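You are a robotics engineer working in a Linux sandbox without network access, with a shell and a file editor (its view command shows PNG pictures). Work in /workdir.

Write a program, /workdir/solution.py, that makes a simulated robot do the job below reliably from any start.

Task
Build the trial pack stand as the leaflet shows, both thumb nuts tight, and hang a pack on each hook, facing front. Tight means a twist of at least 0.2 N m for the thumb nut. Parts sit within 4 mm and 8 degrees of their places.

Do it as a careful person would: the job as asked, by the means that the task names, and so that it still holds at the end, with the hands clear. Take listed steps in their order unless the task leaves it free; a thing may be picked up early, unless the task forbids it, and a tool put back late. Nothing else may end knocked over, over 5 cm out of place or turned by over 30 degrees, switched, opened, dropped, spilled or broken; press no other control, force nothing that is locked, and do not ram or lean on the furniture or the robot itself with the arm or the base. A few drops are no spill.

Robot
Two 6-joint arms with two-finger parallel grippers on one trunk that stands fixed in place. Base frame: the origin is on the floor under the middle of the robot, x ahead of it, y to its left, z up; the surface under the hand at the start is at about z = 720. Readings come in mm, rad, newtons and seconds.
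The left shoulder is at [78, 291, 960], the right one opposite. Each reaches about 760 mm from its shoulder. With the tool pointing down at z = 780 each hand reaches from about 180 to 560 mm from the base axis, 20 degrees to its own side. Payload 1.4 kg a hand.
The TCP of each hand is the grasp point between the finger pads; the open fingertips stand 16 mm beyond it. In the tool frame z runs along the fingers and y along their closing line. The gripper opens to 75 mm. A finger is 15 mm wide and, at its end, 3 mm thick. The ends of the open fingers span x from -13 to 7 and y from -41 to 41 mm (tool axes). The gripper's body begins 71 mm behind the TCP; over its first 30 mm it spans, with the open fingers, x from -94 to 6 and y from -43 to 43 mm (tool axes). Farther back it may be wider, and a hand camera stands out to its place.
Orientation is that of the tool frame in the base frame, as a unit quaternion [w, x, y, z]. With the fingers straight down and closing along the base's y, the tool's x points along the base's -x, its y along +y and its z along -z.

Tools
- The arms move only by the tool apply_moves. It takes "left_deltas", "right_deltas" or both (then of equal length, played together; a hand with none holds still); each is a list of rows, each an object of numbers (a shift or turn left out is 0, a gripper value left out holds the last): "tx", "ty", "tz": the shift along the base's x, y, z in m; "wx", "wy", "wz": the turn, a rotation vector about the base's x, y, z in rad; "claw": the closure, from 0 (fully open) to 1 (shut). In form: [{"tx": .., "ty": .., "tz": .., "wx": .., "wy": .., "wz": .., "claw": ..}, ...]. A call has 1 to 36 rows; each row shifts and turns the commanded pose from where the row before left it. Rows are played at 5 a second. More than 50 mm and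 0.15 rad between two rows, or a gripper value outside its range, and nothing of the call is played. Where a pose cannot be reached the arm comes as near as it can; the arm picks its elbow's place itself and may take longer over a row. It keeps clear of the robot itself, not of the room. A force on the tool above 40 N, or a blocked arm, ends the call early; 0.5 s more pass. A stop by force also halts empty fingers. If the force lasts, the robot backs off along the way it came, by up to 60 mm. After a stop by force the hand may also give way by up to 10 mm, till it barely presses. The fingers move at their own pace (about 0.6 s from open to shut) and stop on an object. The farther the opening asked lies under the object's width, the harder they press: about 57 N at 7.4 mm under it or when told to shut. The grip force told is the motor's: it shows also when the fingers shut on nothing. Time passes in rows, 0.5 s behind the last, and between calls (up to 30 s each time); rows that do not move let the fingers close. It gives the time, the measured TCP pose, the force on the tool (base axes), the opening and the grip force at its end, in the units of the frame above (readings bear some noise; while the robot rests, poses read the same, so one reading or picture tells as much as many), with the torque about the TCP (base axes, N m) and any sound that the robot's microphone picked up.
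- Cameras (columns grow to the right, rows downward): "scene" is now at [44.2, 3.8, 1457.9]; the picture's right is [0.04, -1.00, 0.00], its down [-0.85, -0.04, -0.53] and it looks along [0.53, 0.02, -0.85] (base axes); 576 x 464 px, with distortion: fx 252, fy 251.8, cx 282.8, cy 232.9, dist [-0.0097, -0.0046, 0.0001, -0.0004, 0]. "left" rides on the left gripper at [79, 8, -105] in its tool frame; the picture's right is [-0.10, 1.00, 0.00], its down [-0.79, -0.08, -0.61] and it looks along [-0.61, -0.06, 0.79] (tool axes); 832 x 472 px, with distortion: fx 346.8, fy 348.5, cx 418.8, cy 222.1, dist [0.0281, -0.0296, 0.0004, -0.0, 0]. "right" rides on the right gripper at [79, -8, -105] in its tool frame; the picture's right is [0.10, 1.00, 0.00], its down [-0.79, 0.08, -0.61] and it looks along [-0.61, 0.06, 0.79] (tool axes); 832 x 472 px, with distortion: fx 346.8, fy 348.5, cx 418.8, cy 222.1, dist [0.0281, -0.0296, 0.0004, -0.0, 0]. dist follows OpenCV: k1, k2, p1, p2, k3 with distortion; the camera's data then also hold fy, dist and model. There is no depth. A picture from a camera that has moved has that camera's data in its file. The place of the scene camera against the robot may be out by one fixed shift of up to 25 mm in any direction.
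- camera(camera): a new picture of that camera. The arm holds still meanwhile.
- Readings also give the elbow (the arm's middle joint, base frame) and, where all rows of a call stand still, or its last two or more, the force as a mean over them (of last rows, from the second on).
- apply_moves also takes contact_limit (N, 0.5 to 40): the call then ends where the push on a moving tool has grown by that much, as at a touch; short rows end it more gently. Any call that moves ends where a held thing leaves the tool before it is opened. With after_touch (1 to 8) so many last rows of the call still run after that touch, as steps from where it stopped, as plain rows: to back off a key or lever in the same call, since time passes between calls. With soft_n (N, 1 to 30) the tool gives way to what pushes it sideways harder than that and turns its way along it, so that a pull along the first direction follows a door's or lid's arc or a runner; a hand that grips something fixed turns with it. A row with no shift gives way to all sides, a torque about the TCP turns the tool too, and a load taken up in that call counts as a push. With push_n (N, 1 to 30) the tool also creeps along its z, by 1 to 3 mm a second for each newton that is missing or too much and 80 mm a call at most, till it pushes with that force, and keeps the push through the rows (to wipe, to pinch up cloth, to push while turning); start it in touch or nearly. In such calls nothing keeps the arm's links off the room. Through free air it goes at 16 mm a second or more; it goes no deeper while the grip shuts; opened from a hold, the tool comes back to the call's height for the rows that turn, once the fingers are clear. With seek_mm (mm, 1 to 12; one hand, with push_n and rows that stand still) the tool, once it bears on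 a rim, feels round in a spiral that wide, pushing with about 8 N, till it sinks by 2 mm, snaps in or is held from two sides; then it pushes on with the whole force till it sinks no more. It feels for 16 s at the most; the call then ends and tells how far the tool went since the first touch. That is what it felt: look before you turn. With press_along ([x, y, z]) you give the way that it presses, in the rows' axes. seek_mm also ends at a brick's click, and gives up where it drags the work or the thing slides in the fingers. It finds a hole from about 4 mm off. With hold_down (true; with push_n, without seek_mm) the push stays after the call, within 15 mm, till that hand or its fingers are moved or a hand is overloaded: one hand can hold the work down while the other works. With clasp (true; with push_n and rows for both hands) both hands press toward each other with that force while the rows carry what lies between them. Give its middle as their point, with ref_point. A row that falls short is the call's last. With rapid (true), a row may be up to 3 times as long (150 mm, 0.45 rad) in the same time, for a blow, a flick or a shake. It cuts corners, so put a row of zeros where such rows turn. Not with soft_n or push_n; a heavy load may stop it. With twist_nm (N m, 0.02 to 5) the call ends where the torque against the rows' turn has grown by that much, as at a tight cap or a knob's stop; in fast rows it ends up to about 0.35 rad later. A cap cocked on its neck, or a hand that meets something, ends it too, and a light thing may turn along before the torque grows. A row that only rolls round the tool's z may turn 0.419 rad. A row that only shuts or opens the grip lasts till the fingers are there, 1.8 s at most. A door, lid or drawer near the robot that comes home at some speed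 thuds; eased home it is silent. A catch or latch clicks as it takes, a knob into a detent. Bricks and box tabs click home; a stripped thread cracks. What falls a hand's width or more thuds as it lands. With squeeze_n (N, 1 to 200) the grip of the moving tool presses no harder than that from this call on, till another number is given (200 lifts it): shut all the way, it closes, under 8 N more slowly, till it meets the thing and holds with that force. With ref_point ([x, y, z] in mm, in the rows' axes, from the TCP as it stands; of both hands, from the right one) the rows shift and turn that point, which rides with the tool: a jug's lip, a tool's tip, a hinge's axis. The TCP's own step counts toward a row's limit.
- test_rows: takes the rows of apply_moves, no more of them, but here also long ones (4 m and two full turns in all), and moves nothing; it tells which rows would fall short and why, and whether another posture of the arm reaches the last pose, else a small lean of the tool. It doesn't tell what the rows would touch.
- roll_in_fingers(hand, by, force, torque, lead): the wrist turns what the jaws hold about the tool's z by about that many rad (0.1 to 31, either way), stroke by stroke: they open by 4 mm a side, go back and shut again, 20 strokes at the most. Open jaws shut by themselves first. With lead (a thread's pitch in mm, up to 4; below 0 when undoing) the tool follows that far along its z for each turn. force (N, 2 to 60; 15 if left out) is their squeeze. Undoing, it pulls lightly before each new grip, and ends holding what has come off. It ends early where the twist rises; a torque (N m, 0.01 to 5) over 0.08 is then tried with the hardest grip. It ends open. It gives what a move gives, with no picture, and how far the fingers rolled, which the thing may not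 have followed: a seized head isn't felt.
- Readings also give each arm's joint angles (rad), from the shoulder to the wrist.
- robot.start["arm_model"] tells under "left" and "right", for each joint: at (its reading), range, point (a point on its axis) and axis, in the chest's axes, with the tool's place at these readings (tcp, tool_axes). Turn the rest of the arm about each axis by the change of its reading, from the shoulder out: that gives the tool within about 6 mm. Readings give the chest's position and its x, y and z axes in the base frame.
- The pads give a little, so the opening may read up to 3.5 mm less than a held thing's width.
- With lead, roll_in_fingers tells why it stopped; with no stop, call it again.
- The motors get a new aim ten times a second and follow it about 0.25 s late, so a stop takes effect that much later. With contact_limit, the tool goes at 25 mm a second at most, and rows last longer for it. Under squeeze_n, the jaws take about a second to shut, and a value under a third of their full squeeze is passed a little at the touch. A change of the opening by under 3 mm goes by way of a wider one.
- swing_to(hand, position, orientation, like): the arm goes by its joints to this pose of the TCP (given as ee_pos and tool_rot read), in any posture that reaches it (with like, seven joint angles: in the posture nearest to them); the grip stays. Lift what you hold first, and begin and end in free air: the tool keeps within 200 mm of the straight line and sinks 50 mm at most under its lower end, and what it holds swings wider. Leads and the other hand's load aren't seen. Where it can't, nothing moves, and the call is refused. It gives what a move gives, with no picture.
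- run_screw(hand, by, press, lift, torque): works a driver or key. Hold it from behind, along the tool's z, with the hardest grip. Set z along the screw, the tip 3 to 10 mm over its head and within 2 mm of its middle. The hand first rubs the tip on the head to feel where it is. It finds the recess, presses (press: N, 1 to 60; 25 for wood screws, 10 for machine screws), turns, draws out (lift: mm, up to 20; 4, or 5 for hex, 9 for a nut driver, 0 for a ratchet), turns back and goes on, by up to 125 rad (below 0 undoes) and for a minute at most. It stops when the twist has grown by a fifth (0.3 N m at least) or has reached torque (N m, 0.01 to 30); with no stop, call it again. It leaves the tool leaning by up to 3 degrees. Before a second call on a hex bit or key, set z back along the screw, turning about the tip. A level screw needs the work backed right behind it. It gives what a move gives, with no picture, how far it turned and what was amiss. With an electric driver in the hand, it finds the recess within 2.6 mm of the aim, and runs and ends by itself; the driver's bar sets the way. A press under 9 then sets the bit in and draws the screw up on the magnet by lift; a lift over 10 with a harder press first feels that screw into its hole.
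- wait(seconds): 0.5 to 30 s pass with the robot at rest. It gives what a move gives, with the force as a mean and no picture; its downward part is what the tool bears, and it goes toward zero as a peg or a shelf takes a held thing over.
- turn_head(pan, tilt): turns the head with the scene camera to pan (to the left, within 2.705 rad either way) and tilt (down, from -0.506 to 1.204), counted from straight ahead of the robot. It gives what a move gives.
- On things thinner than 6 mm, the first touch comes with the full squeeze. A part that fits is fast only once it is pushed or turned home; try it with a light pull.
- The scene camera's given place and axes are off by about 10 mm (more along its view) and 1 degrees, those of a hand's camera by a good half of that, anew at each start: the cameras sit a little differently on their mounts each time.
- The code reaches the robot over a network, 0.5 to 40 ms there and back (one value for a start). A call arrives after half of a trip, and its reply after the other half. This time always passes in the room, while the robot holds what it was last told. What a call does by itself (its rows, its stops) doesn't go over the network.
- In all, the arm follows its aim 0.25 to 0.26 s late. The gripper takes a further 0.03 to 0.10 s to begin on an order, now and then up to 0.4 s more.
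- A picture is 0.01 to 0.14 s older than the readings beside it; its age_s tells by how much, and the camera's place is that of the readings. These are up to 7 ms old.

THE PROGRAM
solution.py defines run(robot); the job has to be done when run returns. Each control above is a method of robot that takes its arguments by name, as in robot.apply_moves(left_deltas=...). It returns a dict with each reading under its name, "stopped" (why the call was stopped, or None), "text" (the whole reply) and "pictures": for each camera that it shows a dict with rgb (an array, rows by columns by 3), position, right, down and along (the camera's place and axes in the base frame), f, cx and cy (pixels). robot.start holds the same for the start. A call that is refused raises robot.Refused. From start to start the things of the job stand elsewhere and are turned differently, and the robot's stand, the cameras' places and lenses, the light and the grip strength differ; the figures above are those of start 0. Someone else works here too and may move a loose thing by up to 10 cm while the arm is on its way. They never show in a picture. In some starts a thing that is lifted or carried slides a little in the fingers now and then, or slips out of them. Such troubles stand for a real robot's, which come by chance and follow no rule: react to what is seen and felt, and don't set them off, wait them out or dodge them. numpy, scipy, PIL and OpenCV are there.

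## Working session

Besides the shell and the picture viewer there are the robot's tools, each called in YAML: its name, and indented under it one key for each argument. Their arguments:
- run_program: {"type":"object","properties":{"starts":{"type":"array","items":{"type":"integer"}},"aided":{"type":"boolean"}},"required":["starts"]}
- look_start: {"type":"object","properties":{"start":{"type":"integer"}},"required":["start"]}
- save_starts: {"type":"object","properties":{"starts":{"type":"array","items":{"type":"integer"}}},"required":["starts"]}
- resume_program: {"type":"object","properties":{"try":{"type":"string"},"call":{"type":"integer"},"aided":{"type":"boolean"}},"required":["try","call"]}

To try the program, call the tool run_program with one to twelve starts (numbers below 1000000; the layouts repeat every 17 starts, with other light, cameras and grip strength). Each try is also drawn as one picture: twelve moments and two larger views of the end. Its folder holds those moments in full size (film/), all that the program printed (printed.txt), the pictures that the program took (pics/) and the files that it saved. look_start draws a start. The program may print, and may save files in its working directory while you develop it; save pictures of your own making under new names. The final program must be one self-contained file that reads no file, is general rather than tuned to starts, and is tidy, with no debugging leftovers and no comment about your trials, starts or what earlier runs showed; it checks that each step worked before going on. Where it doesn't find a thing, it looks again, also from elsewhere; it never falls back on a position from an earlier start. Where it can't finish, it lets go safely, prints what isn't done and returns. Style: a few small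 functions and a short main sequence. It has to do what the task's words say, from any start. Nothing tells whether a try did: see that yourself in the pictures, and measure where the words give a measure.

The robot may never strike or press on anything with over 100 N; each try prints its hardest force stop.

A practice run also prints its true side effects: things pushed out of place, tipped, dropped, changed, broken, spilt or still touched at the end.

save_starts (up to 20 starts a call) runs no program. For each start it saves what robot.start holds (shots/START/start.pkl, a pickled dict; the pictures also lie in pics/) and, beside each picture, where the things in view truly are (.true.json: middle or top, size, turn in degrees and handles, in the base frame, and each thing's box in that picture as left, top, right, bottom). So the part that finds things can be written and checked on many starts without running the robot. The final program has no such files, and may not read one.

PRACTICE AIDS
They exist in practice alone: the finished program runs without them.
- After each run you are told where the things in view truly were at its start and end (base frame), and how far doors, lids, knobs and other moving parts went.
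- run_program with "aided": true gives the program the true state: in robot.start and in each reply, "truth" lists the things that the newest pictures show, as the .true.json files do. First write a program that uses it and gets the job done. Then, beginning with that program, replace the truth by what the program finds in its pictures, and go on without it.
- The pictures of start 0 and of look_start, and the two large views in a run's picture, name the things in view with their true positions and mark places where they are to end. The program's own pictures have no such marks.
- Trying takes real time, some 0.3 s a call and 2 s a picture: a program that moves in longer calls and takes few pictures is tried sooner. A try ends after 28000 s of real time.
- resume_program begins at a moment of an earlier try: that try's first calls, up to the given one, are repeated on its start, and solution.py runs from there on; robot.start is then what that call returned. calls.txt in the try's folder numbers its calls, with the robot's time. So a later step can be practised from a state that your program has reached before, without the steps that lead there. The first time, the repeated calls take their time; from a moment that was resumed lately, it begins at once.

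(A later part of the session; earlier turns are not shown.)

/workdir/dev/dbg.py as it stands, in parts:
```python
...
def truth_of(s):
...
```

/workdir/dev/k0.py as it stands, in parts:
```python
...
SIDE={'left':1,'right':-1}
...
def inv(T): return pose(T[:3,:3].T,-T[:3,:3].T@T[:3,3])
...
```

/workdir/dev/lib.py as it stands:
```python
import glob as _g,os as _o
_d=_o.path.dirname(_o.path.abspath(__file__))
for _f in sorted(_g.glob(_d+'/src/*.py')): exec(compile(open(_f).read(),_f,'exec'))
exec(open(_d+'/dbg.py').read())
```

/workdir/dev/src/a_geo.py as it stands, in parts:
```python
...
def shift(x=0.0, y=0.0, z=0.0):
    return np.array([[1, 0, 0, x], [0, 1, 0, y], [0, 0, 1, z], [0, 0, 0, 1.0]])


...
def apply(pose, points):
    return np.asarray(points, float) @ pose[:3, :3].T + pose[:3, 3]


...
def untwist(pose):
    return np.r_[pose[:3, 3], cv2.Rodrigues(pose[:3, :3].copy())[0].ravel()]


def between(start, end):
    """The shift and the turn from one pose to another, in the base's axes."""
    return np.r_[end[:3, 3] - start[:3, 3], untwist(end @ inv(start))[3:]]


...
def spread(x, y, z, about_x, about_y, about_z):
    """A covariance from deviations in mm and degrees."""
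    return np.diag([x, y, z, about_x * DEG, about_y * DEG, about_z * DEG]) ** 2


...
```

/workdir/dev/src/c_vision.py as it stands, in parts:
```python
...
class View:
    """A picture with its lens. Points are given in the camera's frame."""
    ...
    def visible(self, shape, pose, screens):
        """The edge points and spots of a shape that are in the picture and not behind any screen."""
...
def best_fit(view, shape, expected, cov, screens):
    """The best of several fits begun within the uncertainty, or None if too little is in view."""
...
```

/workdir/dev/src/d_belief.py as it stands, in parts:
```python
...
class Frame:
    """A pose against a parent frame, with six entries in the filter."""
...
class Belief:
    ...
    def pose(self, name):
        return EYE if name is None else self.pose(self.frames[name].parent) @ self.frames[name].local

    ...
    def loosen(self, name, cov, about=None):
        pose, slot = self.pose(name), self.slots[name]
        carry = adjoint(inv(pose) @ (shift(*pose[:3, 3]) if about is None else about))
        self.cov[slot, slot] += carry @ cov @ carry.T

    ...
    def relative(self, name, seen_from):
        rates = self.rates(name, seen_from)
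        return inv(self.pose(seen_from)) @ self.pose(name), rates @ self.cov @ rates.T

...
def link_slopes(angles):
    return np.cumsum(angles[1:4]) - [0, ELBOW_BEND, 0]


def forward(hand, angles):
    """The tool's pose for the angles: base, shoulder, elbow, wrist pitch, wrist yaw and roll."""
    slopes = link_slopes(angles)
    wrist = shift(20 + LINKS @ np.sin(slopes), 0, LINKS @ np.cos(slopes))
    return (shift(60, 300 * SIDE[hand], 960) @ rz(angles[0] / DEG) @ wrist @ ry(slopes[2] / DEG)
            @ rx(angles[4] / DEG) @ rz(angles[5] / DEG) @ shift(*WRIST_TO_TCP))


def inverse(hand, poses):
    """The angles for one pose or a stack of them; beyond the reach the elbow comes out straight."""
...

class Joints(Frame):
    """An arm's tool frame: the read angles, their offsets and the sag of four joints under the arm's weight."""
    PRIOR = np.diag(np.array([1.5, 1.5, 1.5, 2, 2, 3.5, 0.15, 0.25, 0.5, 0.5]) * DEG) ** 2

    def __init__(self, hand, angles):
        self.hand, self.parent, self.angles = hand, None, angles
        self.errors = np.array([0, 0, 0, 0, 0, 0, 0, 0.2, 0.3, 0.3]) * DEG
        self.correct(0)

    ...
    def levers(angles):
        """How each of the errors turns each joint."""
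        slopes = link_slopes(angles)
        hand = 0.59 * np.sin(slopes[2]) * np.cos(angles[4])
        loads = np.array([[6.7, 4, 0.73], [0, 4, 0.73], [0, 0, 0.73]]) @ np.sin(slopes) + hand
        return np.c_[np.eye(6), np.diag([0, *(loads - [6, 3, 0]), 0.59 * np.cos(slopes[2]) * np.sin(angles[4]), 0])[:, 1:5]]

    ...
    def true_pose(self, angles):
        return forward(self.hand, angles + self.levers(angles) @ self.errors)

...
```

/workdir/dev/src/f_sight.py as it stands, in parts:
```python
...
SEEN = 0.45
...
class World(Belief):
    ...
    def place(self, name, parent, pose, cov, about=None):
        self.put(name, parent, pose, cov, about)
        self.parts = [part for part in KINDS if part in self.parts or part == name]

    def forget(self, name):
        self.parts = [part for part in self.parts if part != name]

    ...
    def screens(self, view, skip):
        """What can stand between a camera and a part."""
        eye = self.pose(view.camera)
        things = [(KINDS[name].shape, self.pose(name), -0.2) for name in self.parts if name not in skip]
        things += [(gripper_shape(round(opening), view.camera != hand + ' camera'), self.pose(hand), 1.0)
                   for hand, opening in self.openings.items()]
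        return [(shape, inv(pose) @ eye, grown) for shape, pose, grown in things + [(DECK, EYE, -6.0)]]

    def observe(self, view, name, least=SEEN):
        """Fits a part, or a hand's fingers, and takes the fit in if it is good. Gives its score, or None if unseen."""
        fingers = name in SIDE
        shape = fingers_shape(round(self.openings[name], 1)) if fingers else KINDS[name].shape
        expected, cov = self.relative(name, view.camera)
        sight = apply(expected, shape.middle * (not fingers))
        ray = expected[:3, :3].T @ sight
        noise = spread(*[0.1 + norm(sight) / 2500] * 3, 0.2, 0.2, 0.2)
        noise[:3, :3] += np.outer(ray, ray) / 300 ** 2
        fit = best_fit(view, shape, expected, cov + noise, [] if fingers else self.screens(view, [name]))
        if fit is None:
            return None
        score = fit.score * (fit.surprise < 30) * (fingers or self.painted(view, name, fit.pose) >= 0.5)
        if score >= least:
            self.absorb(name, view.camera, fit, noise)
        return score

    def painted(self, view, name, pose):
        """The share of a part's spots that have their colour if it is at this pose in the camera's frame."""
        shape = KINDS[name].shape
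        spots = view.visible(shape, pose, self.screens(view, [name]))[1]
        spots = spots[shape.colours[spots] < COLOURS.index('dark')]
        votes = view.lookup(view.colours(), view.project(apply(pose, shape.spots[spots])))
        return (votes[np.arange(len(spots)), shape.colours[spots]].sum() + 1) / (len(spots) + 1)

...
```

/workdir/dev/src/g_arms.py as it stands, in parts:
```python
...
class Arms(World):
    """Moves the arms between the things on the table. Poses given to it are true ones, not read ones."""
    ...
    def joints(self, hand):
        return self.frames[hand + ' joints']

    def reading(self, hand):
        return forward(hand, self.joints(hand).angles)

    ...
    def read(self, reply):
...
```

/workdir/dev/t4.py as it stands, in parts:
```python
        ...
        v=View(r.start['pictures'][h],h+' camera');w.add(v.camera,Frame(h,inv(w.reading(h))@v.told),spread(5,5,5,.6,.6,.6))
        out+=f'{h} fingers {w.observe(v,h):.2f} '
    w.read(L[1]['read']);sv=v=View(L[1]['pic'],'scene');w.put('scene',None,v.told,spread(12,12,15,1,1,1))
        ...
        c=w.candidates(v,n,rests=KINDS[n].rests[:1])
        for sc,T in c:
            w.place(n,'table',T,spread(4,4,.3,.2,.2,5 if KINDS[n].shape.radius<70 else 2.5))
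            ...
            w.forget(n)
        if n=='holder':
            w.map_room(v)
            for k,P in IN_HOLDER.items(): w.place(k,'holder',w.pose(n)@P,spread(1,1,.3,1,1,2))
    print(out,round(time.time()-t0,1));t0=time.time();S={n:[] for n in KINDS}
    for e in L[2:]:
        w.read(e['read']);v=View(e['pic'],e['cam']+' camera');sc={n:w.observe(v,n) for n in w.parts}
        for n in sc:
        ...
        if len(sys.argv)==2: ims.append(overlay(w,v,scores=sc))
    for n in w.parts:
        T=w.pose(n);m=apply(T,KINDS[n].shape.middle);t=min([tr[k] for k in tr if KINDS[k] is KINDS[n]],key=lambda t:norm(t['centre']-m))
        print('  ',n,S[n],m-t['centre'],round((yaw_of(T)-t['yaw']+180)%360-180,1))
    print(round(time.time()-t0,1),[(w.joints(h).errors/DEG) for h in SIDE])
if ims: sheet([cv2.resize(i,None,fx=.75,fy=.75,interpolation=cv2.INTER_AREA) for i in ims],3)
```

View /tmp/a.png

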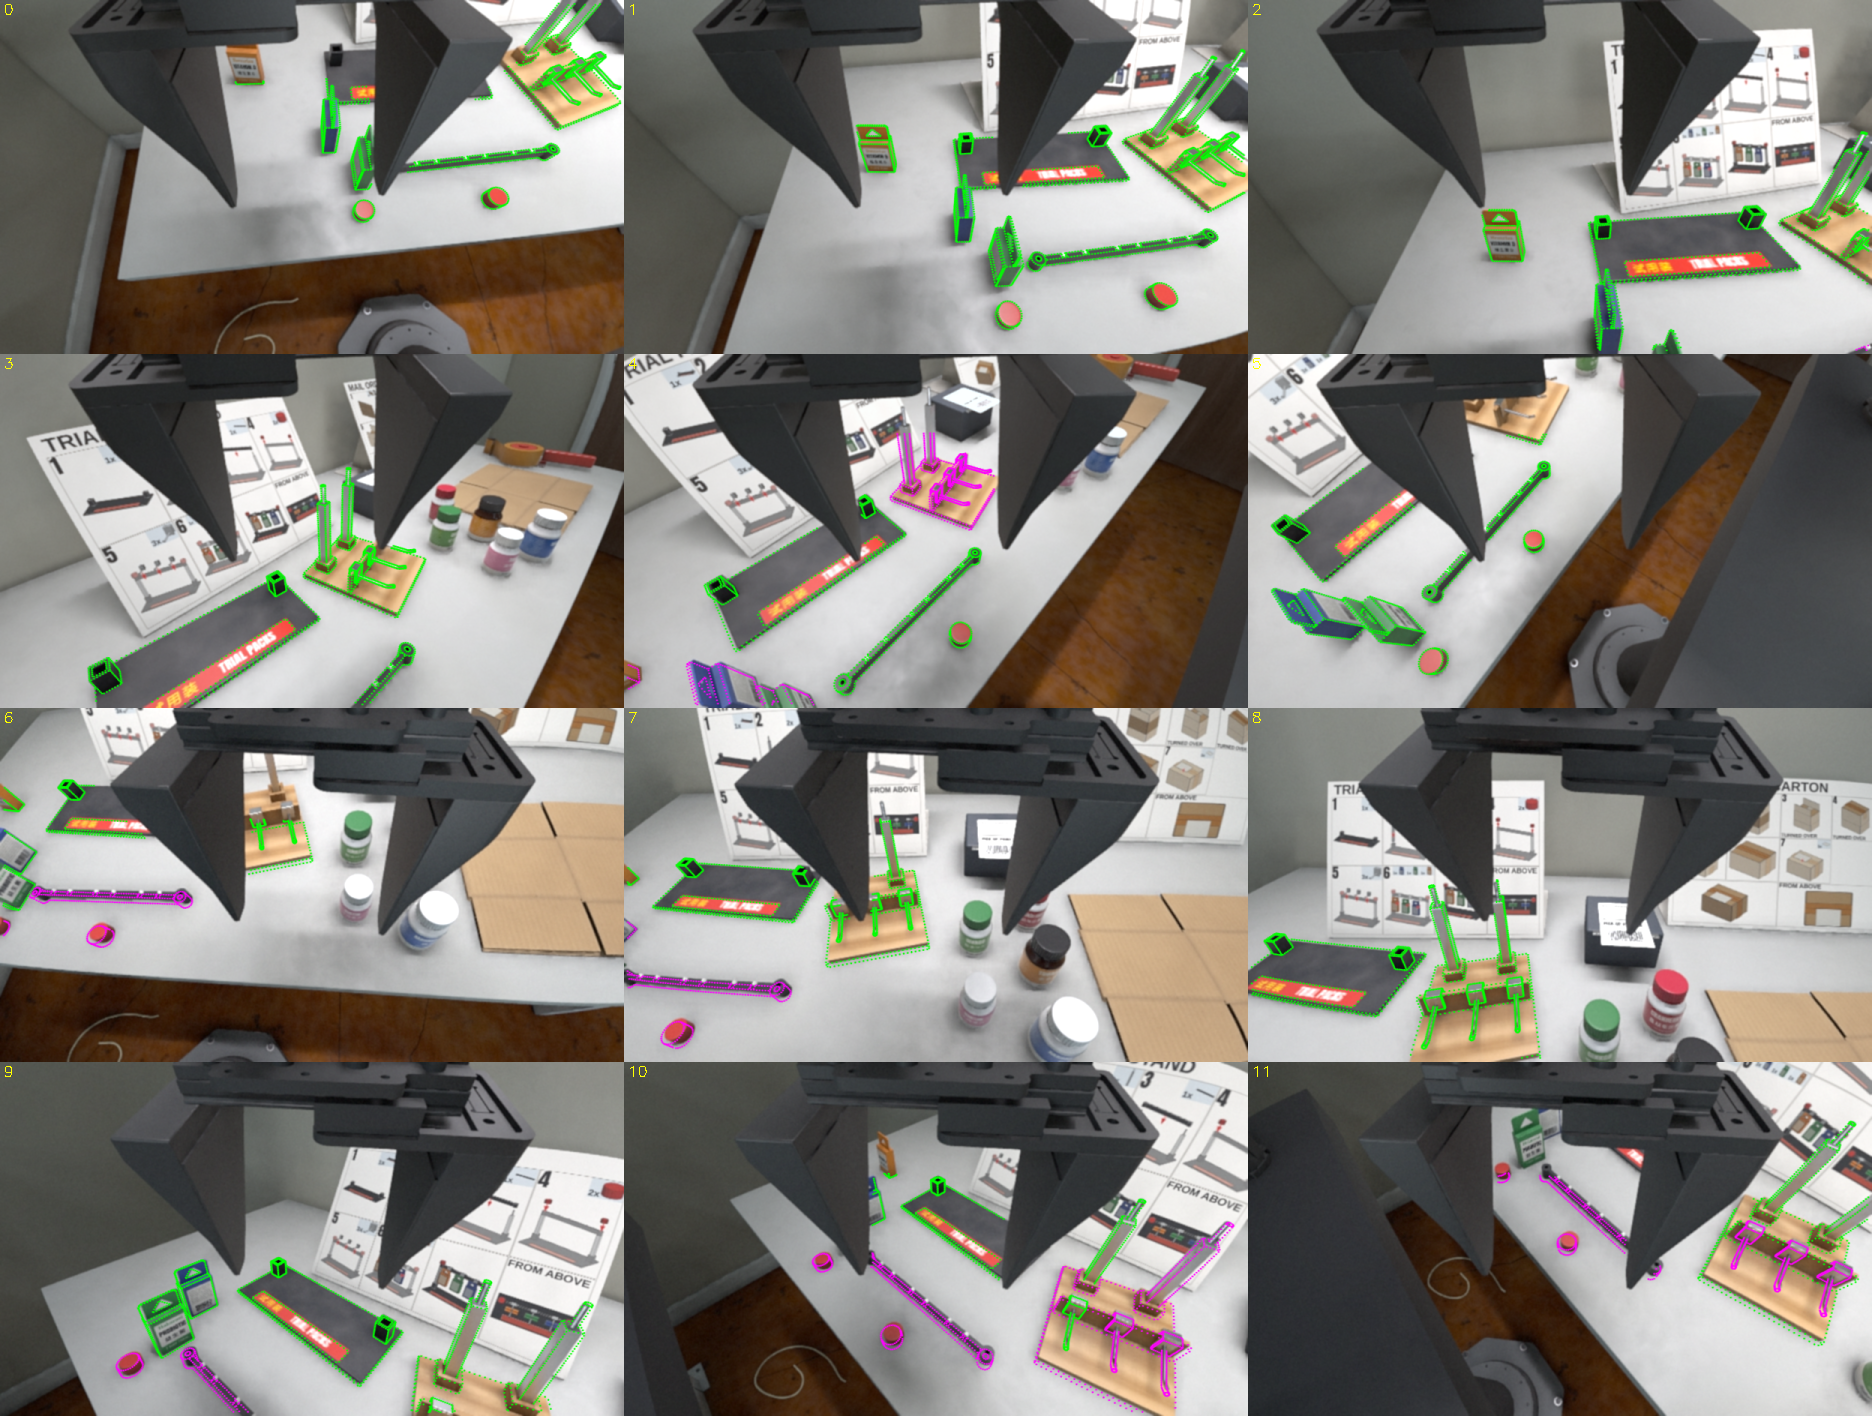

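```bash
cd /workdir/dev; python - <<'E'
s=open('src/f_sight.py').read()
s=s.replace("def observe(self, view, name, least=SEEN):","def observe(self, view, name, within=None):")
s=s.replace("fit = best_fit(view, shape, expected, cov + noise, [] if fingers else self.screens(view, [name]))",
"cov = noise + (cov if within is None else within)\n        fit = best_fit(view, shape, expected, cov, [] if fingers else self.screens(view, [name]))")
s=s.replace("if score >= least:","if score >= SEEN:")
s=s.replace('''    def painted(self''','''    def adopt(self, view, name, pose):
        """Takes a part to lie about at a pose if the picture bears that out."""
        self.place(name, 'table', pose, spread(80, 80, 0.3, 0.2, 0.2, 30))
        if (self.observe(view, name, spread(4, 4, 4, 1.5, 1.5, 5 if KINDS[name].shape.radius < 70 else 2.5)) or 0) < SEEN:
            self.forget(name)
        return name in self.parts

    def painted(self''')
open('src/f_sight.py','w').write(s)
s=open('t4.py').read()
a=s.index("        for sc,T in c:");b=s.index("        if n=='holder'")
s=s[:a]+"        any(w.adopt(v,n,T) for sc,T in c)\n"+s[b:]
open('t4.py','w').write(s)
E
python t4.py 2 6; python -m cProfile -s cumtime t3.py 2 | head -30
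```

```text
2: left fingers 0.92 right fingers 0.97  14.8
   base [81, 77, 81, 80, 48, 87, 77, 80, 82, 79, 50] [-8.5 13.4 -1.1] 1.8
   holder [78, 78, 78, 78, 37, 63, 93, 85, 78, 80, 52, 82] [-2.7 12.  -0.4] 1.9
   bar [58, 46, 48, 78, 59, 53, 50, 48, 56, 62] [-8.4  2.7  0.6] 1.6
   first nut [38, 33, 89, 38, 24, 35, 18, 24] [-8.5  3.3  0. ] -67.5
   second nut [21, 42, 76, 33, 47, 20, 20] [-13.2   3.9   0. ] -0.7
   orange pack [84, 83, 85, 29, 87, 78, 53] [-17.2  13.5  -0.2] -177.7
   green pack [23, 26, 52, 49, 55, 25, 52] [-9.8  6.3  0. ] -178.4
   blue pack [22, 26, 26, 76, 41, 58, 77, 73, 25] [-14.3   6.2   0.2] 1.2
   left post [77, 75, 70, 69, 5, 75, 79, 32, 79] [-4.2 14.  -0.8] 1.3
   right post [82, 75, 77, 71, 11, 84, 82, 62, 27, 70] [-2.1 14.3 -0.6] 2.3
   first hook [70, 67, 57, 71, 34, 73, 71, 73, 33, 76] [-3.7 11.1  0.1] 1.9
   second hook [68, 71, 66, 37, 80, 76, 74, 37, 73] [-2.6 11.3  0. ] 1.9
   third hook [79, 78, 63, 35, 81, 77, 77, 38, 76] [-1.4 11.5 -0.1] 1.7
4.9 [array([ 0.9,  0.1,  0.6,  2.6, -1.2, -0.2,  0. ,  0.3,  0.5,  0.3]), array([ 0.6, -0. , -0.4,  0.3, -2.2,  0.7,  0.2,  0.2,  0.3,  0.3])]
6: left fingers 0.92 right fingers 0.98  14.2
   base [67, 80, 80, 57, 50, 48, 81, 81, 86, 87, 84, 81] [-4.  14.3 -0.8] 1.6
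   holder [83, 86, 86, 40, 21, 76, 84, 81, 83, 86] [ 2.8 13.7 -0.3] 0.9
   bar [73, 73, 46, 65, 58, 76, 70, 74, 83, 86] [-4.  10.5  0.5] -178.9
   first nut [83, 37, 38, 22, 94, 88] [-0.4  8.5  0. ] 95.0
   second nut [90, 88, 39, 27, 91, 88, 91] [-3.7  8.6 -0.1] -14.6
   orange pack [83, 83, 68, 28, 73] [-11.1  12.8  -0. ] 1.0
   green pack [70, 72, 6, 74, 69] [-9.7 10.   0. ] -178.5
   blue pack [83, 83, 82, 19, 83] [-10.5  14.6  -0.1] -178.5
   left post [80, 74, 75, 69, 32, 69, 65, 91, 87, 84] [ 2.9 14.9 -0.5] -0.4
   right post [75, 72, 79, 79, 69] [ 4.8 15.2 -0.4] 0.7
   first hook [76, 74, 73, 36, 31, 71, 74, 79, 75] [ 1.4 13.5 -0.1] 1.2
   second hook [77, 75, 43, 31, 72, 73, 72, 76, 81] [ 2.2 12.9 -0.1] 0.9
   third hook [79, 68, 40, 77, 74, 68, 83, 79] [ 4.3 12.3 -0.1] 0.9
4.4 [array([ 1.8,  0.7, -0.5,  3. ,  0.3,  3. ,  0.1,  0.2,  0.5,  0.3]), array([ 1.1, -0. , -0.6, -0.7, -0.7,  3.7,  0.1,  0.2,  0.4,  0.3])]
2: bas 0.62/0.35 f0.85 e17,-1|hol 0.64/0.00 f0.81 e21,0|bar 0.61/0.47 f0.76 e16,180|fir 0.72/0.71 f0.93 e15,0|sec 0.70/0.47 f0.93 e16,0|ora 0.64/0.30 f0.78 e15,-174|gre 0.54/0.34 f0.83 e15,-177|blu 0.58/0.00 f0.81 e16,3| 12.1
         4802628 function calls (4786668 primitive calls) in 13.067 seconds

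   Ordered by: cumulative time

   ncalls  tottime  percall  cumtime  percall filename:lineno(function)
    386/1    0.006    0.000   13.068   13.068 {built-in method builtins.exec}
        1    0.002    0.002   13.068   13.068 t3.py:1(<module>)
        8    0.028    0.004   11.766    1.471 f_sight.py:97(candidates)
      236    1.258    0.005   10.379    0.044 c_vision.py:152(search_tile)
    12991    0.574    0.000    2.965    0.000 b_shapes.py:82(facing)
    26396    2.307    0.000    2.580    0.000 c_vision.py:21(project)
    34416    1.104    0.000    2.349    0.000 c_vision.py:39(lookup)
       56    0.004    0.000    1.662    0.030 __init__.py:1(<module>)
     1226    0.006    0.000    1.268    0.001 {built-in method builtins.all}
    28238    0.131    0.000    1.262    0.000 f_sight.py:119(<genexpr>)
    26716    0.786    0.000    1.235    0.000 b_shapes.py:75(hides)
    39068    0.060    0.000    1.061    0.000 fromnumeric.py:2241(clip)
    65096    0.047    0.000    1.047    0.000 fromnumeric.py:51(_wrapfunc)
   169458    1.041    0.000    1.041    0.000 {method 'reduce' of 'numpy.ufunc' objects}
    39068    0.023    0.000    0.962    0.000 {method 'clip' of 'numpy.ndarray' objects}
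    39068    0.936    0.000    0.939    0.000 _methods.py:98(_clip)
    470/1    0.004    0.000    0.835    0.835 <frozen importlib._bootstrap>:1349(_find_and_load)
    469/1    0.002    0.000    0.835    0.835 <frozen importlib._bootstrap>:1304(_find_and_load_unlocked)
    449/1    0.002    0.000    0.835    0.835 <frozen importlib._bootstrap>:911(_load_unlocked)
    364/1    0.001    0.000    0.835    0.835 <frozen importlib._bootstrap_external>:1017(exec_module)
   1105/3    0.003    0.000    0.834    0.278 <frozen importlib._bootstrap>:480(_call_with_frames_removed)
        1    0.000    0.000    0.834    0.834 lib.py:1(<module>)
    27300    0.064    0.000    0.718    0.000 a_geo.py:65(untwist)
    41096    0.288    0.000    0.608    0.000 _linalg.py:557(inv)
```

```bash
cd /workdir/dev; cat > t5.py <<'E'
# true camera poses from truth-placed parts, then arm model residuals
from lib import *
from scipy.optimize import least_squares
class R: pass
D={}
for s in map(int,sys.argv[1:]):
    L=pickle.load(open(glob.glob(f'../runs/00[89]_start{s}/log.pkl')[0],'rb'));tr=truth_of(s)
    r=R();r.start=L[0]['read'];w=Arms(r);M={}
    for h in SIDE:
        v=View(r.start['pictures'][h],h+' camera');w.add(v.camera,Frame(h,inv(w.reading(h))@v.told),spread(5,5,5,.6,.6,.6));w.observe(v,h);M[h]=w.frames[v.camera].local
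    for n in ['base','holder','bar']+NUTS+PACKS+POSTS:
        if n in tr: w.place(n,'table',true_pose(n,tr[n]),spread(.3,.3,.3,.1,.1,.2))
    w.cov[w.slots['table'],w.slots['table']]*=0
    import copy;w0=w
    for e in L[2:]:
        w=copy.deepcopy(w0);h=e['cam'];w.read(e['read']);v=View(e['pic'],h+' camera');w.loosen(h,spread(3,3,3,1,1,1))
        order=sorted(w.parts,key=lambda n:-len(v.visible(KINDS[n].shape,w.relative(n,v.camera)[0],w.screens(v,[n]))[0])*KINDS[n].shape.spacing)
        sc=[w.observe(v,n) for n in order];sc=[x for x in sc if x is not None]
        D.setdefault((s,h),[]).append((w.joints(h).angles,w.pose(h),np.mean(sc),e['cmd'][h],w.reading(h)))
    for h in SIDE:
        E=[d for d in D[s,h] if d[2]>.6];J=Joints(h,E[0][0]);e0=J.errors.copy()
        def f(x):
            J.errors=x;return np.r_[np.concatenate([untwist(inv(J.true_pose(a))@T)*[1,1,1,57.3*3,57.3*3,57.3*3] for a,T,*_ in E]),(x-e0)/np.sqrt(np.diag(J.PRIOR))*.8]
        x=least_squares(f,e0).x;J.errors=x;print(s,h,x/DEG)
        for a,T,sc,C,Rd in D[s,h]: print('   ',round(sc,2),np.round(a/DEG).astype(int),untwist(inv(J.true_pose(a))@T)*[1,1,1,57.3,57.3,57.3],'joint',np.round((inverse(h,T)-a-J.levers(a)@x)/DEG,1),'lag',np.round((inverse(h,C)-a)/DEG,1))
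pickle.dump(D,open('/tmp/t5.pkl','wb'))
E
python t5.py 2 6
```

```text
2 left [-0.5  2.6 -2.4  2.5 -1.  -0.   0.1  0.3  0.5  0.3]
    0.77 [ 0 14 97 81  0  0] [-0.1  0.7 -0.5  0.  -0.  -0.1] joint [ 0.1 -0.  -0.1  0.1 -0.   0.1] lag [ 0.   0.1 -0.2  0.5 -0.1  0.2]
    0.46 [ 0 13 91 70  0  0] [ 3.4  1.3 -1.6 -0.2  0.   0.3] joint [ 0.1 -0.8  0.7  0.1 -0.2  0.4] lag [-0.1 -0.2 -0.1 -0.  -0.2 -0.1]
    0.74 [ 0 13 91 55  0  0] [-0.1 -0.5  0.3  0.   0.1  0.1] joint [-0.1  0.2 -0.2  0.2  0.  -0. ] lag [-0.1  0.1 -0.4  0.1 -0.1  0. ]
    0.51 [-35  27  72  59   0   0] [ 4.   9.8 -4.5 -0.1 -0.2  0.2] joint [ 1.3 -1.5  1.5 -0.2  0.3  1.4] lag [-0.1  0.4 -0.6  0.4  0.1  0.2]
    0.24 [-40  27  72  75   0   0] [-4.3  1.5 -2.9  2.1 -2.   1. ] joint [ 1.  -1.   0.6 -1.6  2.1  1.9] lag [-0.   0.2  0.2  0.1 -0.1  0.3]
    0.08 [-48  25  83  81   0   0] [-0.7  6.9 -2.3  1.  -1.9  1.9] joint [ 1.3 -1.5  1.1 -1.4  0.8  3.1] lag [ 0.1 -0.6  0.8 -0.3 -0.3  0.1]
2 right [-0.6 -1.   1.4 -0.2 -1.9  1.   0.3 -0.1 -0.3  0.3]
    0.57 [ 0 14 97 81  0  0] [-2.6  5.3 -9.6  0.1  0.1  0.5] joint [ 0.9  0.9 -3.1  2.3 -0.1  1.4] lag [-0.2 -0.1  0.1  0.3  0.1  0.1]
    0.66 [ 0 14 91 71  0  0] [ 2.8 -0.6  0.7 -0.4 -0.1  0.4] joint [-0.4 -0.7  1.1 -0.5 -0.4  0.1] lag [-0.1 -0.3  0.3 -0.4 -0.   0. ]
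    0.77 [ 0 13 90 55  0  0] [-1.6  0.5 -1.3  0.   0.  -0.2] joint [ 0.1  0.3 -0.7  0.5  0.1 -0.1] lag [-0.  -0.2  0.2 -0.4 -0.1  0.1]
    0.71 [35 26 72 59  0  0] [ 0.3  0.7  0.7  0.1  0.1 -0.2] joint [ 0.2  0.1 -0.1  0.   0.2 -0.1] lag [-0.1  0.6 -0.9  0.6  0.1  0.2]
    0.8 [40 27 73 75  0  0] [-1.5 -0.8  0.2  0.2  0.  -0. ] joint [-0.   0.4 -0.6  0.2  0.2 -0.1] lag [ 0.1  0.4 -0.6  0.5 -0.   0.4]
    0.39 [48 24 84 81  0  0] [-8.2 -1.9  0.4 -0.  -0.8  0.4] joint [-0.4  1.1 -1.4 -0.5  0.   0. ] lag [-0.1  0.2 -0.1  0.1 -0.   0.1]
6 left [ 0.8  2.7 -2.4  3.2  0.2  3.5  0.2 -0.   0.2  0.3]
    0.51 [ 0 13 98 80  0  0] [ 5.7 -7.9  1.4  0.3 -0.5 -0.8] joint [-1.1 -1.8  2.  -0.7  0.6 -1.9] lag [-0.1  0.5 -0.9  0.9 -0.2  0.1]
    0.78 [ 0 13 92 70  0  0] [-2.2 -5.5 -0.1  0.2 -0.  -0. ] joint [-0.8  0.4 -0.6  0.2  0.2 -0.8] lag [ 0.1  0.3 -0.5 -0.  -0.2  0.3]
    0.78 [ 0 13 90 55  0  0] [-1.1 -7.8 -0.2  0.3 -0.1  0.2] joint [-1.1  0.1 -0.2  0.  -0.1 -0.9] lag [-0.1 -0.3  0.1 -0.4 -0.1  0.2]
    0.82 [-35  27  71  60   0   0] [ 1.1  2.1 -0.6  0.   0.1  0.1] joint [ 0.3 -0.2  0.2  0.   0.1  0.4] lag [ 0.2  0.3 -0.1 -0.2  0.1  0.3]
    0.83 [-40  27  72  76   0   0] [ 1.4  4.1  1.1 -0.3 -0.1 -0.2] joint [ 0.5 -0.4  0.9 -0.6 -0.3  0.3] lag [-0.2  0.1  0.3 -0.  -0.1 -0. ]
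    0.85 [-48  25  83  82   0   0] [ 0.8  7.5 -0.3 -0.1  0.2 -0.1] joint [ 1.1  0.1 -0.2  0.3 -0.3  1. ] lag [-0.  -0.3  1.1 -0.8 -0.2  0.1]
6 right [-0.3 -0.6 -0.2 -0.6 -0.6  3.7  0.1  0.5  0.5  0.3]
    0.82 [ 0 13 97 81  0  0] [-1.7 -1.1 -0.   0.2  0.2 -0.1] joint [-0.1  0.5 -0.5  0.2  0.2 -0.2] lag [ 0.   0.4 -0.4  0.3  0.1  0.1]
    0.76 [ 0 13 91 71  0  0] [ 1.4 -0.7  0.9  0.2 -0.3 -0.2] joint [ 0.  -0.6  0.9 -0.7  0.2 -0.1] lag [ 0.1 -0.2  0.2 -0.4 -0.   0.1]
    0.76 [ 0 13 91 55  0  0] [-0.1 -2.7 -1.  -0.  -0.6 -0.3] joint [-0.4 -0.6  0.7 -0.6 -0.1 -0.6] lag [-0.   0.1 -0.3 -0.1  0.1  0.2]
    0.79 [35 26 72 59  0  0] [ 1.7  1.3  0.3 -0.2 -0.6 -0.1] joint [ 0.1 -1.   1.7 -1.3 -0.1  0. ] lag [ 0.1  0.6 -1.   0.8  0.2  0.4]
    0.72 [40 27 73 75  0  0] [ 1.3 -0.4  0.7 -0.1 -0.  -0.1] joint [-0.1 -0.4  0.7 -0.4 -0.1 -0.2] lag [-0.1  0.5 -0.5  0.2  0.1  0.2]
    0.66 [48 24 84 81  0  0] [-1.9  3.4 -1.9 -0.1  1.   0.8] joint [ 0.3  1.4 -2.1  1.6 -0.2  1.1] lag [-0.2  0.1 -0.2  0.  -0.   0.1]
```

```bash
cd /workdir/dev; sed -i 's/w.loosen(h,spread(3,3,3,1,1,1))/w.loosen(h,spread(10,10,8,1,1,1))/' t5.py; python t5.py 1 2 3 6 8 12 13 >/dev/null; python - <<'E'
from lib import *
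D=pickle.load(open('/tmp/t5.pkl','rb'))
for (s,h),E in sorted(D.items(),key=lambda e:e[0][::-1]):
    print(s,h[0],' | '.join('%5.1f %5.1f %5.1f'%tuple(between(Rd,T)[:3]) if sc>.68 else ' '*17 for a,T,sc,C,Rd in E))
E
```

```text
1 l                   |  -1.2  -0.0  -0.2 |  -2.4  -0.2   0.3 |                   |   3.3   4.8  -2.5 |                  
2 l   1.0   1.8   1.2 |  -1.2   0.8  -3.3 |  -2.2  -0.8  -7.8 |                   |                   |                  
3 l   3.5   0.7  -4.2 |   0.2  -0.6   1.6 |                   |  -5.3  -5.2   3.5 |  -2.1  -9.1   0.6 |  -3.5 -12.7  -3.4
6 l   1.9  -0.1   2.1 |  -0.9   0.7  -1.8 |  -2.3  -0.6  -6.1 |   1.9  11.4 -11.0 |   3.4  12.0  -7.6 |   8.4  11.1  -1.3
8 l   1.1   0.4   0.4 |  -0.7   0.3  -2.3 |                   |                   |                   |                  
12 l                   |   0.1  -0.1  -1.1 |  -1.1  -0.6  -4.7 |  -2.0   7.4  -7.6 |  -0.8   8.2  -5.6 |   0.4   8.2  -1.9
13 l                   |   0.1   1.1  -1.6 |  -3.3   1.6  -3.9 |  -4.1   1.1   0.9 |  -0.5   0.8  -3.4 |   2.7  -3.1  -3.2
1 r   1.3   0.9  -1.1 |                   |                   |  -1.3  -0.7  -2.9 |  -1.6   0.6  -2.6 |   0.2   2.4  -3.1
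2 r                   |                   |  -3.2   2.5   1.7 |  -4.2  -0.2  -3.2 |  -3.0  -0.8  -1.6 |  -4.5   1.4  -3.2
3 r   1.1  -0.1  -4.5 |  -1.4   0.4  -1.0 |  -0.6   0.8   6.1 |  -1.7  10.6   3.4 |   0.6   7.0  -2.1 |                  
6 r   4.1   2.1   0.9 |                   |  -1.4  -0.0   2.1 |  -3.9   1.9  -0.5 |  -2.3   1.3  -1.3 |                  
8 r   1.5   1.6   1.8 |  -0.7   1.3  -0.7 |                   |  -2.1  -5.2  -4.2 |                   |   2.3  -2.9  -0.6
12 r   1.5   3.4  -1.6 |   1.4   3.4  -1.5 |   0.9   0.9   1.3 |  -1.8   3.1  -4.3 |  -1.0   3.3  -3.4 |  -2.8   5.4  -5.2
13 r   2.4   0.6   1.5 |  -1.7   0.6  -1.0 |  -2.5   1.2  -1.2 |   3.0  -4.3  -6.3 |   5.5  -6.1  -2.6 |                  
```

```bash
cd /workdir/dev; python - <<'E'
from lib import *
from scipy.optimize import least_squares
D=pickle.load(open('/tmp/t5.pkl','rb'))
for mode in ['none','base','gain','both']:
  tot=[]
  for (s,h),E in sorted(D.items(),key=lambda e:e[0][::-1]):
    E=[d for d in E if d[2]>.68]
    if len(E)<5: continue
    J=Joints(h,E[0][0]);e0=J.errors.copy();am=np.mean([d[0] for d in E],0)
    def res(x):
        J.errors=x[:10];return np.array([untwist(inv(shift(*x[10:13]*(mode in('base','both')))@J.true_pose(a+(a-am)*x[13:19]*(mode in('gain','both'))))@T)*[1,1,1,57.3*3,57.3*3,57.3*3] for a,T,*_ in E])
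    f=lambda x:np.r_[res(x).ravel(),(x[:10]-e0)/np.sqrt(np.diag(J.PRIOR))*.7,x[10:13]/10*.7,x[13:]/.02*.7]
    x=least_squares(f,np.r_[e0,np.zeros(9)]).x;r=res(x);tot.append(r)
    if mode!='none': print(mode,s,h,x[:10]/DEG,x[10:13],x[13:]*100,r.std().round(2))
  print(mode,np.round(np.vstack(tot).std(0)*100))
E
```

```text
none [168. 359. 119.  87. 103.  45.]
base 3 left [ 0.4  0.7 -3.  -0.8  1.   1.5 -0.   0.   0.9  0.3] [-14.6  -0.1  -7.6] [0. 0. 0. 0. 0. 0.] 0.79
base 6 left [ 0.1 -0.5 -0.9  5.   0.3  2.8  0.4 -0.1  0.6  0.3] [ 16.4  -1.4 -12.3] [0. 0. 0. 0. 0. 0.] 0.71
base 12 left [ 0.2  0.1  0.2  2.2  2.2 -0.6  0.2 -0.1  0.7  0.3] [ 9.9  5.3 -2.9] [0. 0. 0. 0. 0. 0.] 0.59
base 13 left [ 0.1 -0.3 -2.8  2.1 -0.4 -0.3 -0.1  0.1  0.7  0.3] [ -2.6  -0.8 -16.2] [0. 0. 0. 0. 0. 0.] 1.11
base 3 right [ 0.3 -0.6 -0.7 -2.1  1.7 -1.4  0.2 -0.2  0.5  0.3] [-12.    4.4  -6.4] [0. 0. 0. 0. 0. 0.] 0.94
base 12 right [-0.3 -0.4 -0.7 -0.3 -1.   1.7  0.4 -0.   0.2  0.3] [-3.3 -0.5 -6.4] [0. 0. 0. 0. 0. 0.] 0.68
base 13 right [ 0.5 -0.8 -0.5  3.2  2.4 -2.1  0.3 -0.   0.7  0.3] [10.7  6.7 -8.5] [0. 0. 0. 0. 0. 0.] 0.66
base [ 80.  81. 105.  70.  86.  43.]
gain 3 left [-0.5 -2.1  2.3 -3.4  0.9  0.7 -0.1  0.2  0.7  0.3] [ 0. -0.  0.] [ 2.8  4.2  1.  -2.7 -0.1  0.2] 1.46
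gain 6 left [ 0.6  3.  -2.8  3.4  0.3  3.4 -0.1  0.   0.3  0.3] [0. 0. 0.] [-3.8  0.1 -2.8 -0.2 -0.1  0.1] 1.18
gain 12 left [ 1.4  1.8 -1.   2.2  2.2  0.6 -0.1 -0.2  0.   0.3] [-0. -0. -0.] [-1.9 -1.3 -4.2  0.1 -0.  -0.2] 1.02
gain 13 left [-0.1 -0.8  1.3 -1.7 -0.4 -0.5 -0.3  0.3  0.8  0.3] [ 0.  0. -0.] [ 0.4  1.6 -1.4 -0.9 -0.  -0. ] 1.26
gain 3 right [ 1.4 -2.8  3.4 -4.   1.8 -0.4  0.2 -0.   0.3  0.3] [0. 0. 0.] [ 1.4  5.6  3.1 -1.4 -0.  -0.1] 1.13
gain 12 right [-0.2 -0.9  1.4 -2.  -1.   1.8  0.1  0.2  0.3  0.3] [ 0. -0.  0.] [ 0.6  3.1 -1.   0.2 -0.1 -0.1] 0.72
gain 13 right [ 1.   1.9 -2.1  2.1  2.4 -1.6  0.1  0.1  0.6  0.3] [0. 0. 0.] [-3.   2.5  1.8 -0.9 -0.1 -0.2] 1.12
gain [116. 128.  95.  90. 104. 142.]
both 3 left [ 0.3  0.7 -2.8 -0.9  0.9  1.5 -0.1  0.   0.6  0.3] [-14.4  -0.1  -7.2] [ 0.   1.5 -0.3 -1.7  0.1  0. ] 0.76
both 6 left [ 0.2  0.1 -0.2  3.8  0.3  3.   0.   0.   0.2  0.3] [13.7 -1.6 -5.9] [-0.8  2.8 -1.9 -1.   0.  -0. ] 0.6
both 12 left [ 0.2  0.7  0.1  1.8  2.1 -0.6  0.   0.   0.3  0.3] [7.8 6.4 0.1] [-0.8  2.3 -0.1 -1.1 -0.  -0.1] 0.47
both 13 left [ 0.2 -0.3 -2.4  1.8 -0.4 -0.2 -0.2  0.1  0.5  0.3] [ -2.6  -1.4 -14.7] [ 0.   0.7 -1.1 -0.6 -0.  -0. ] 1.1
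both 3 right [ 0.4 -0.4 -0.7 -2.3  1.7 -1.3  0.  -0.1  0.4  0.3] [-12.6   3.7  -5.2] [-0.3  2.3  0.4 -0.3  0.1  0. ] 0.91
both 12 right [-0.4 -0.2 -0.2 -1.1 -1.   1.6  0.1  0.1  0.2  0.3] [-4.1  0.2 -2.9] [-0.2  2.1 -1.4  0.3 -0.1 -0.1] 0.65
both 13 right [ 0.4 -0.5 -0.1  2.6  2.4 -2.2  0.   0.   0.4  0.3] [ 9.8  7.  -5.7] [-0.2  2.4 -1.  -0.8 -0.1 -0. ] 0.61
both [75. 78. 86. 70. 87. 43.]
```

```bash
cd /workdir/dev; python - <<'E'
s=open('src/d_belief.py').read()
a=s.index('class Joints(Frame)')
s=s[:a]+'''def jacobian(hand, angles):
    """How the tool moves, in its own axes, with each joint."""
    back = inv(forward(hand, angles))
    return np.transpose([(back @ forward(hand, angles + 1e-5 * axis))[(0, 1, 2, 2, 0, 1), (3, 3, 3, 1, 2, 0)]
                         for axis in np.eye(6)]) / 1e-5


class Joints(Frame):
    """An arm's tool frame. Its errors are six offsets, the sag of four joints under the arm's weight and the
    error of the tool's position in the home posture."""
    PRIOR = np.diag([*np.array([0.8, 1, 1.5, 2, 2, 3, 0.15, 0.25, 0.5, 0.5]) * DEG, 3, 3, 3]) ** 2
    HOME = np.array([0, 13, 91, 75, 0, 0]) * DEG

    def __init__(self, hand, angles):
        self.hand, self.parent, self.angles = hand, None, angles
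        self.errors = np.r_[np.zeros(7), np.array([0.1, 0.5, 0.3]) * DEG, 0, 0, 0]
        self.drift = np.eye(13)[10:] - forward(hand, self.HOME)[:3, :3] @ jacobian(hand, self.HOME)[:3] @ self.levers(self.HOME)
        self.correct(0)

    @staticmethod
    def levers(angles):
        """How each of the errors turns each joint."""
        slopes = link_slopes(angles)
        hand = 0.59 * np.sin(slopes[2]) * np.cos(angles[4])
        loads = np.array([[6.7, 4, 0.73], [0, 4, 0.73], [0, 0, 0.73]]) @ np.sin(slopes) + hand - [6, 3, 0]
        sag = np.diag([0, *loads, 0.59 * np.cos(slopes[2]) * np.sin(angles[4]), 0])
        return np.c_[np.eye(6), sag[:, 1:5], np.zeros((6, 3))]

    def true_pose(self, angles):
        return shift(*self.drift @ self.errors) @ forward(self.hand, angles + self.levers(angles) @ self.errors)

    def correct(self, change):
        self.errors = self.errors + change
        self.local, levers = self.true_pose(self.angles), self.levers(self.angles)
        self.gain = jacobian(self.hand, self.angles + levers @ self.errors) @ levers
        self.gain[:3] += self.local[:3, :3].T @ self.drift

    def reading_for(self, poses):
        """The angles that are read when the tool truly is at these poses."""
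        true = inverse(self.hand, shift(*-self.drift @ self.errors) @ poses)
        return true - (self.errors[:6] if true.ndim > 1 else self.levers(true) @ self.errors)


'''
open('src/d_belief.py','w').write(s)
s=open('t4.py').read()
a=s.index("    for n in w.parts:\n        T=");b=s.index("if ims:")
s=s[:a]+'''    out=''
    for n in w.parts:
        T=w.pose(n);m=apply(T,KINDS[n].shape.middle);t=min([tr[k] for k in tr if KINDS[k] is KINDS[n]],key=lambda t:norm(t['centre']-m))
        out+=f"{n[:3]}{n.split()[-1][0]} {np.median(S[n] or [0]):.0f}/{sum(x<45 for x in S[n])} e{norm(m-t['centre']):.0f}|"
    print('  ',out,round(time.time()-t0,1))
'''+s[b:]
s=s.replace("print(out,round(time.time()-t0,1));t0","print(out,end='');t0").replace("out+=f'{h} fingers ","out+=f'")
s=s.replace("sc={n:w.observe(v,n) for n in w.parts}","sc={n:w.observe(v,n) for n in sorted(w.parts,key=lambda n:-len(v.visible(KINDS[n].shape,w.relative(n,v.camera)[0],w.screens(v,[n]))[0])*KINDS[n].shape.spacing)}")
open('t4.py','w').write(s)
E
(python t4.py $(seq 0 8) > /tmp/o1 &  python t4.py $(seq 9 16) > /tmp/o2; wait); cat /tmp/o1 /tmp/o2
```

```text
0: 0.87 0.91    basb 79/2 e2|holh 82/1 e3|barb 66/1 e2|firn 86/2 e2|secn 89/1 e3|orap 82/2 e1|grep 67/0 e2|blup 74/3 e1|lefp 78/1 e3|rigp 78/1 e3|firh 73/1 e3|sech 74/2 e3|thih 71/2 e2| 9.9
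1: 0.88 0.94    basb 76/3 e2|holh 73/1 e3|barb 72/1 e2|firn 78/0 e2|secn 31/7 e176|orap 72/0 e1|grep 78/0 e1|blup 75/0 e1|lefp 76/0 e2|rigp 79/0 e2|firh 66/1 e1|sech 65/1 e2|thih 60/1 e2| 8.3
2: 0.92 0.97    basb 79/0 e1|holh 78/1 e1|barb 70/0 e2|firn 90/0 e2|secn 87/0 e3|orap 86/0 e3|grep 78/0 e2|blup 79/0 e2|lefp 73/0 e1|rigp 73/0 e2|firh 62/0 e2|sech 60/1 e2|thih 76/0 e2| 7.5
3: 0.93 0.93    basb 80/1 e1|holh 82/0 e1|barb 67/3 e2|firn 58/0 e3|secn 81/1 e1|orap 70/1 e1|grep 60/1 e2|blup 76/0 e1|lefp 82/0 e1|rigp 81/0 e2|firh 73/0 e2|sech 68/0 e2|thih 71/0 e2| 6.0
4: 0.84 0.85    basb 72/2 e2|holh 59/3 e3|barb 57/3 e0|firn 54/3 e1|secn 85/2 e1|orap 78/0 e1|grep 70/0 e1|blup 63/0 e1|lefp 70/2 e2|rigp 73/0 e3|firh 50/4 e2|sech 64/1 e3|thih 56/2 e3| 8.6
5: 0.86 0.91    basb 45/5 e12|holh 26/5 e10|barb 56/3 e11|firn 24/5 e12|secn 32/4 e11|orap 41/2 e15|grep 83/2 e13|blup 34/7 e14|lefp 66/2 e10|rigp 78/0 e10|firh 48/3 e9|sech 38/2 e9|thih 42/2 e8| 8.1
6: 0.92 0.98    basb 64/2 e2|holh 82/0 e1|barb 67/2 e1|firn 30/4 e0|secn 86/2 e1|orap 78/1 e2|grep 71/1 e2|blup 82/1 e3|lefp 74/3 e2|rigp 72/1 e2|firh 73/3 e1|sech 73/4 e1|thih 65/2 e1| 6.6
7: 0.97 0.90    basb 81/0 e2|holh 81/0 e2|barb 59/0 e3|firn 90/0 e3|secn 47/1 e3|orap 75/1 e4|grep 32/2 e3|blup 82/0 e2|lefp 70/0 e1|rigp 60/0 e2|firh 13/9 e50|sech 67/0 e2|thih 66/0 e2| 4.3
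8: 0.92 0.93    basb 80/0 e1|holh 76/0 e1|barb 70/1 e1|firn 90/0 e1|secn 81/0 e1|orap 64/0 e1|grep 65/1 e1|blup 67/0 e1|lefp 77/1 e1|rigp 70/1 e1|firh 66/2 e1|sech 67/2 e1|thih 66/1 e2| 4.0
9: 0.97 0.95    basb 84/1 e1|holh 82/0 e2|barb 58/2 e8|firn 86/0 e2|secn 87/0 e2|orap 72/1 e1|grep 58/1 e2|blup 73/1 e1|lefp 80/0 e2|rigp 79/0 e2|firh 12/10 e50|sech 72/0 e2|thih 70/0 e2| 9.0
10: 0.95 0.93    basb 70/2 e3|holh 64/3 e3|barb 38/4 e10|firn 33/3 e5|secn 33/10 e245|orap 27/3 e11|blup 34/3 e8|lefp 70/1 e3|rigp 64/0 e3|firh 56/1 e4|sech 60/0 e3|thih 58/0 e3| 6.6
11: 0.93 0.92    basb 81/0 e1|holh 83/1 e1|barb 63/1 e2|firn 84/1 e1|secn 86/0 e0|orap 72/0 e1|grep 70/1 e1|blup 78/0 e1|lefp 78/0 e1|rigp 70/1 e1|firh 63/0 e1|sech 25/5 e21|thih 71/0 e1| 5.9
12: 0.96 0.89    basb 78/2 e2|holh 82/1 e3|barb 60/1 e6|firn 37/3 e4|secn 92/1 e3|orap 44/2 e6|grep 56/2 e4|blup 27/3 e4|lefp 76/1 e3|rigp 72/1 e3|firh 78/1 e4|sech 73/2 e4|thih 71/0 e3| 8.3
13: 0.96 0.97    basb 85/0 e3|holh 84/0 e4|barb 71/0 e1|firn 81/2 e2|secn 90/1 e1|orap 90/1 e1|grep 73/1 e1|blup 78/1 e1|lefp 80/1 e3|rigp 72/1 e3|firh 78/1 e3|sech 77/1 e3|thih 80/0 e3| 9.7
14: 0.92 0.96    basb 80/0 e1|holh 84/0 e2|barb 74/0 e1|firn 86/0 e2|secn 91/0 e1|orap 82/0 e2|grep 77/0 e1|blup 75/0 e1|lefp 78/1 e1|rigp 83/0 e2|firh 75/0 e1|sech 73/0 e1|thih 68/1 e2| 7.8
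15: 0.90 0.96    basb 76/1 e1|holh 82/1 e1|barb 72/0 e1|firn 88/1 e1|secn 87/1 e2|orap 64/0 e2|grep 44/4 e5|blup 77/1 e2|lefp 80/0 e2|rigp 72/0 e2|firh 76/0 e2|sech 71/1 e1|thih 73/1 e1| 8.5
16: 0.82 0.95    basb 46/5 e18|holh 80/0 e4|barb 40/5 e25|firn 0/4 e22|secn 8/6 e16|orap 0/5 e25|grep 29/3 e23|blup 0/7 e25|lefp 78/1 e4|rigp 70/1 e4|firh 68/1 e3|sech 64/1 e4|thih 65/0 e4| 7.5
```

```bash
cd /workdir/dev; python - <<'E'
s=open('src/f_sight.py').read()
s=s.replace("""        noise = spread(*[0.1 + norm(sight) / 2500] * 3, 0.2, 0.2, 0.2)
""","""        blur = 0.4 * norm(sight) / view.focal[0]
        noise = spread(*[blur] * 3, *[0.1 + blur / min(shape.radius, 100) / DEG] * 3)
""")
open('src/f_sight.py','w').write(s)
E
python t4.py 16;
```

```text
16: 0.82 0.95    basb 42/6 e11|holh 46/5 e9|barb 38/7 e19|firn 0/3 e18|secn 4/5 e14|orap 26/5 e20|grep 0/5 e29|blup 0/6 e17|lefp 43/4 e10|rigp 56/4 e11|firh 39/6 e9|sech 44/4 e10|thih 42/2 e11| 7.3
```

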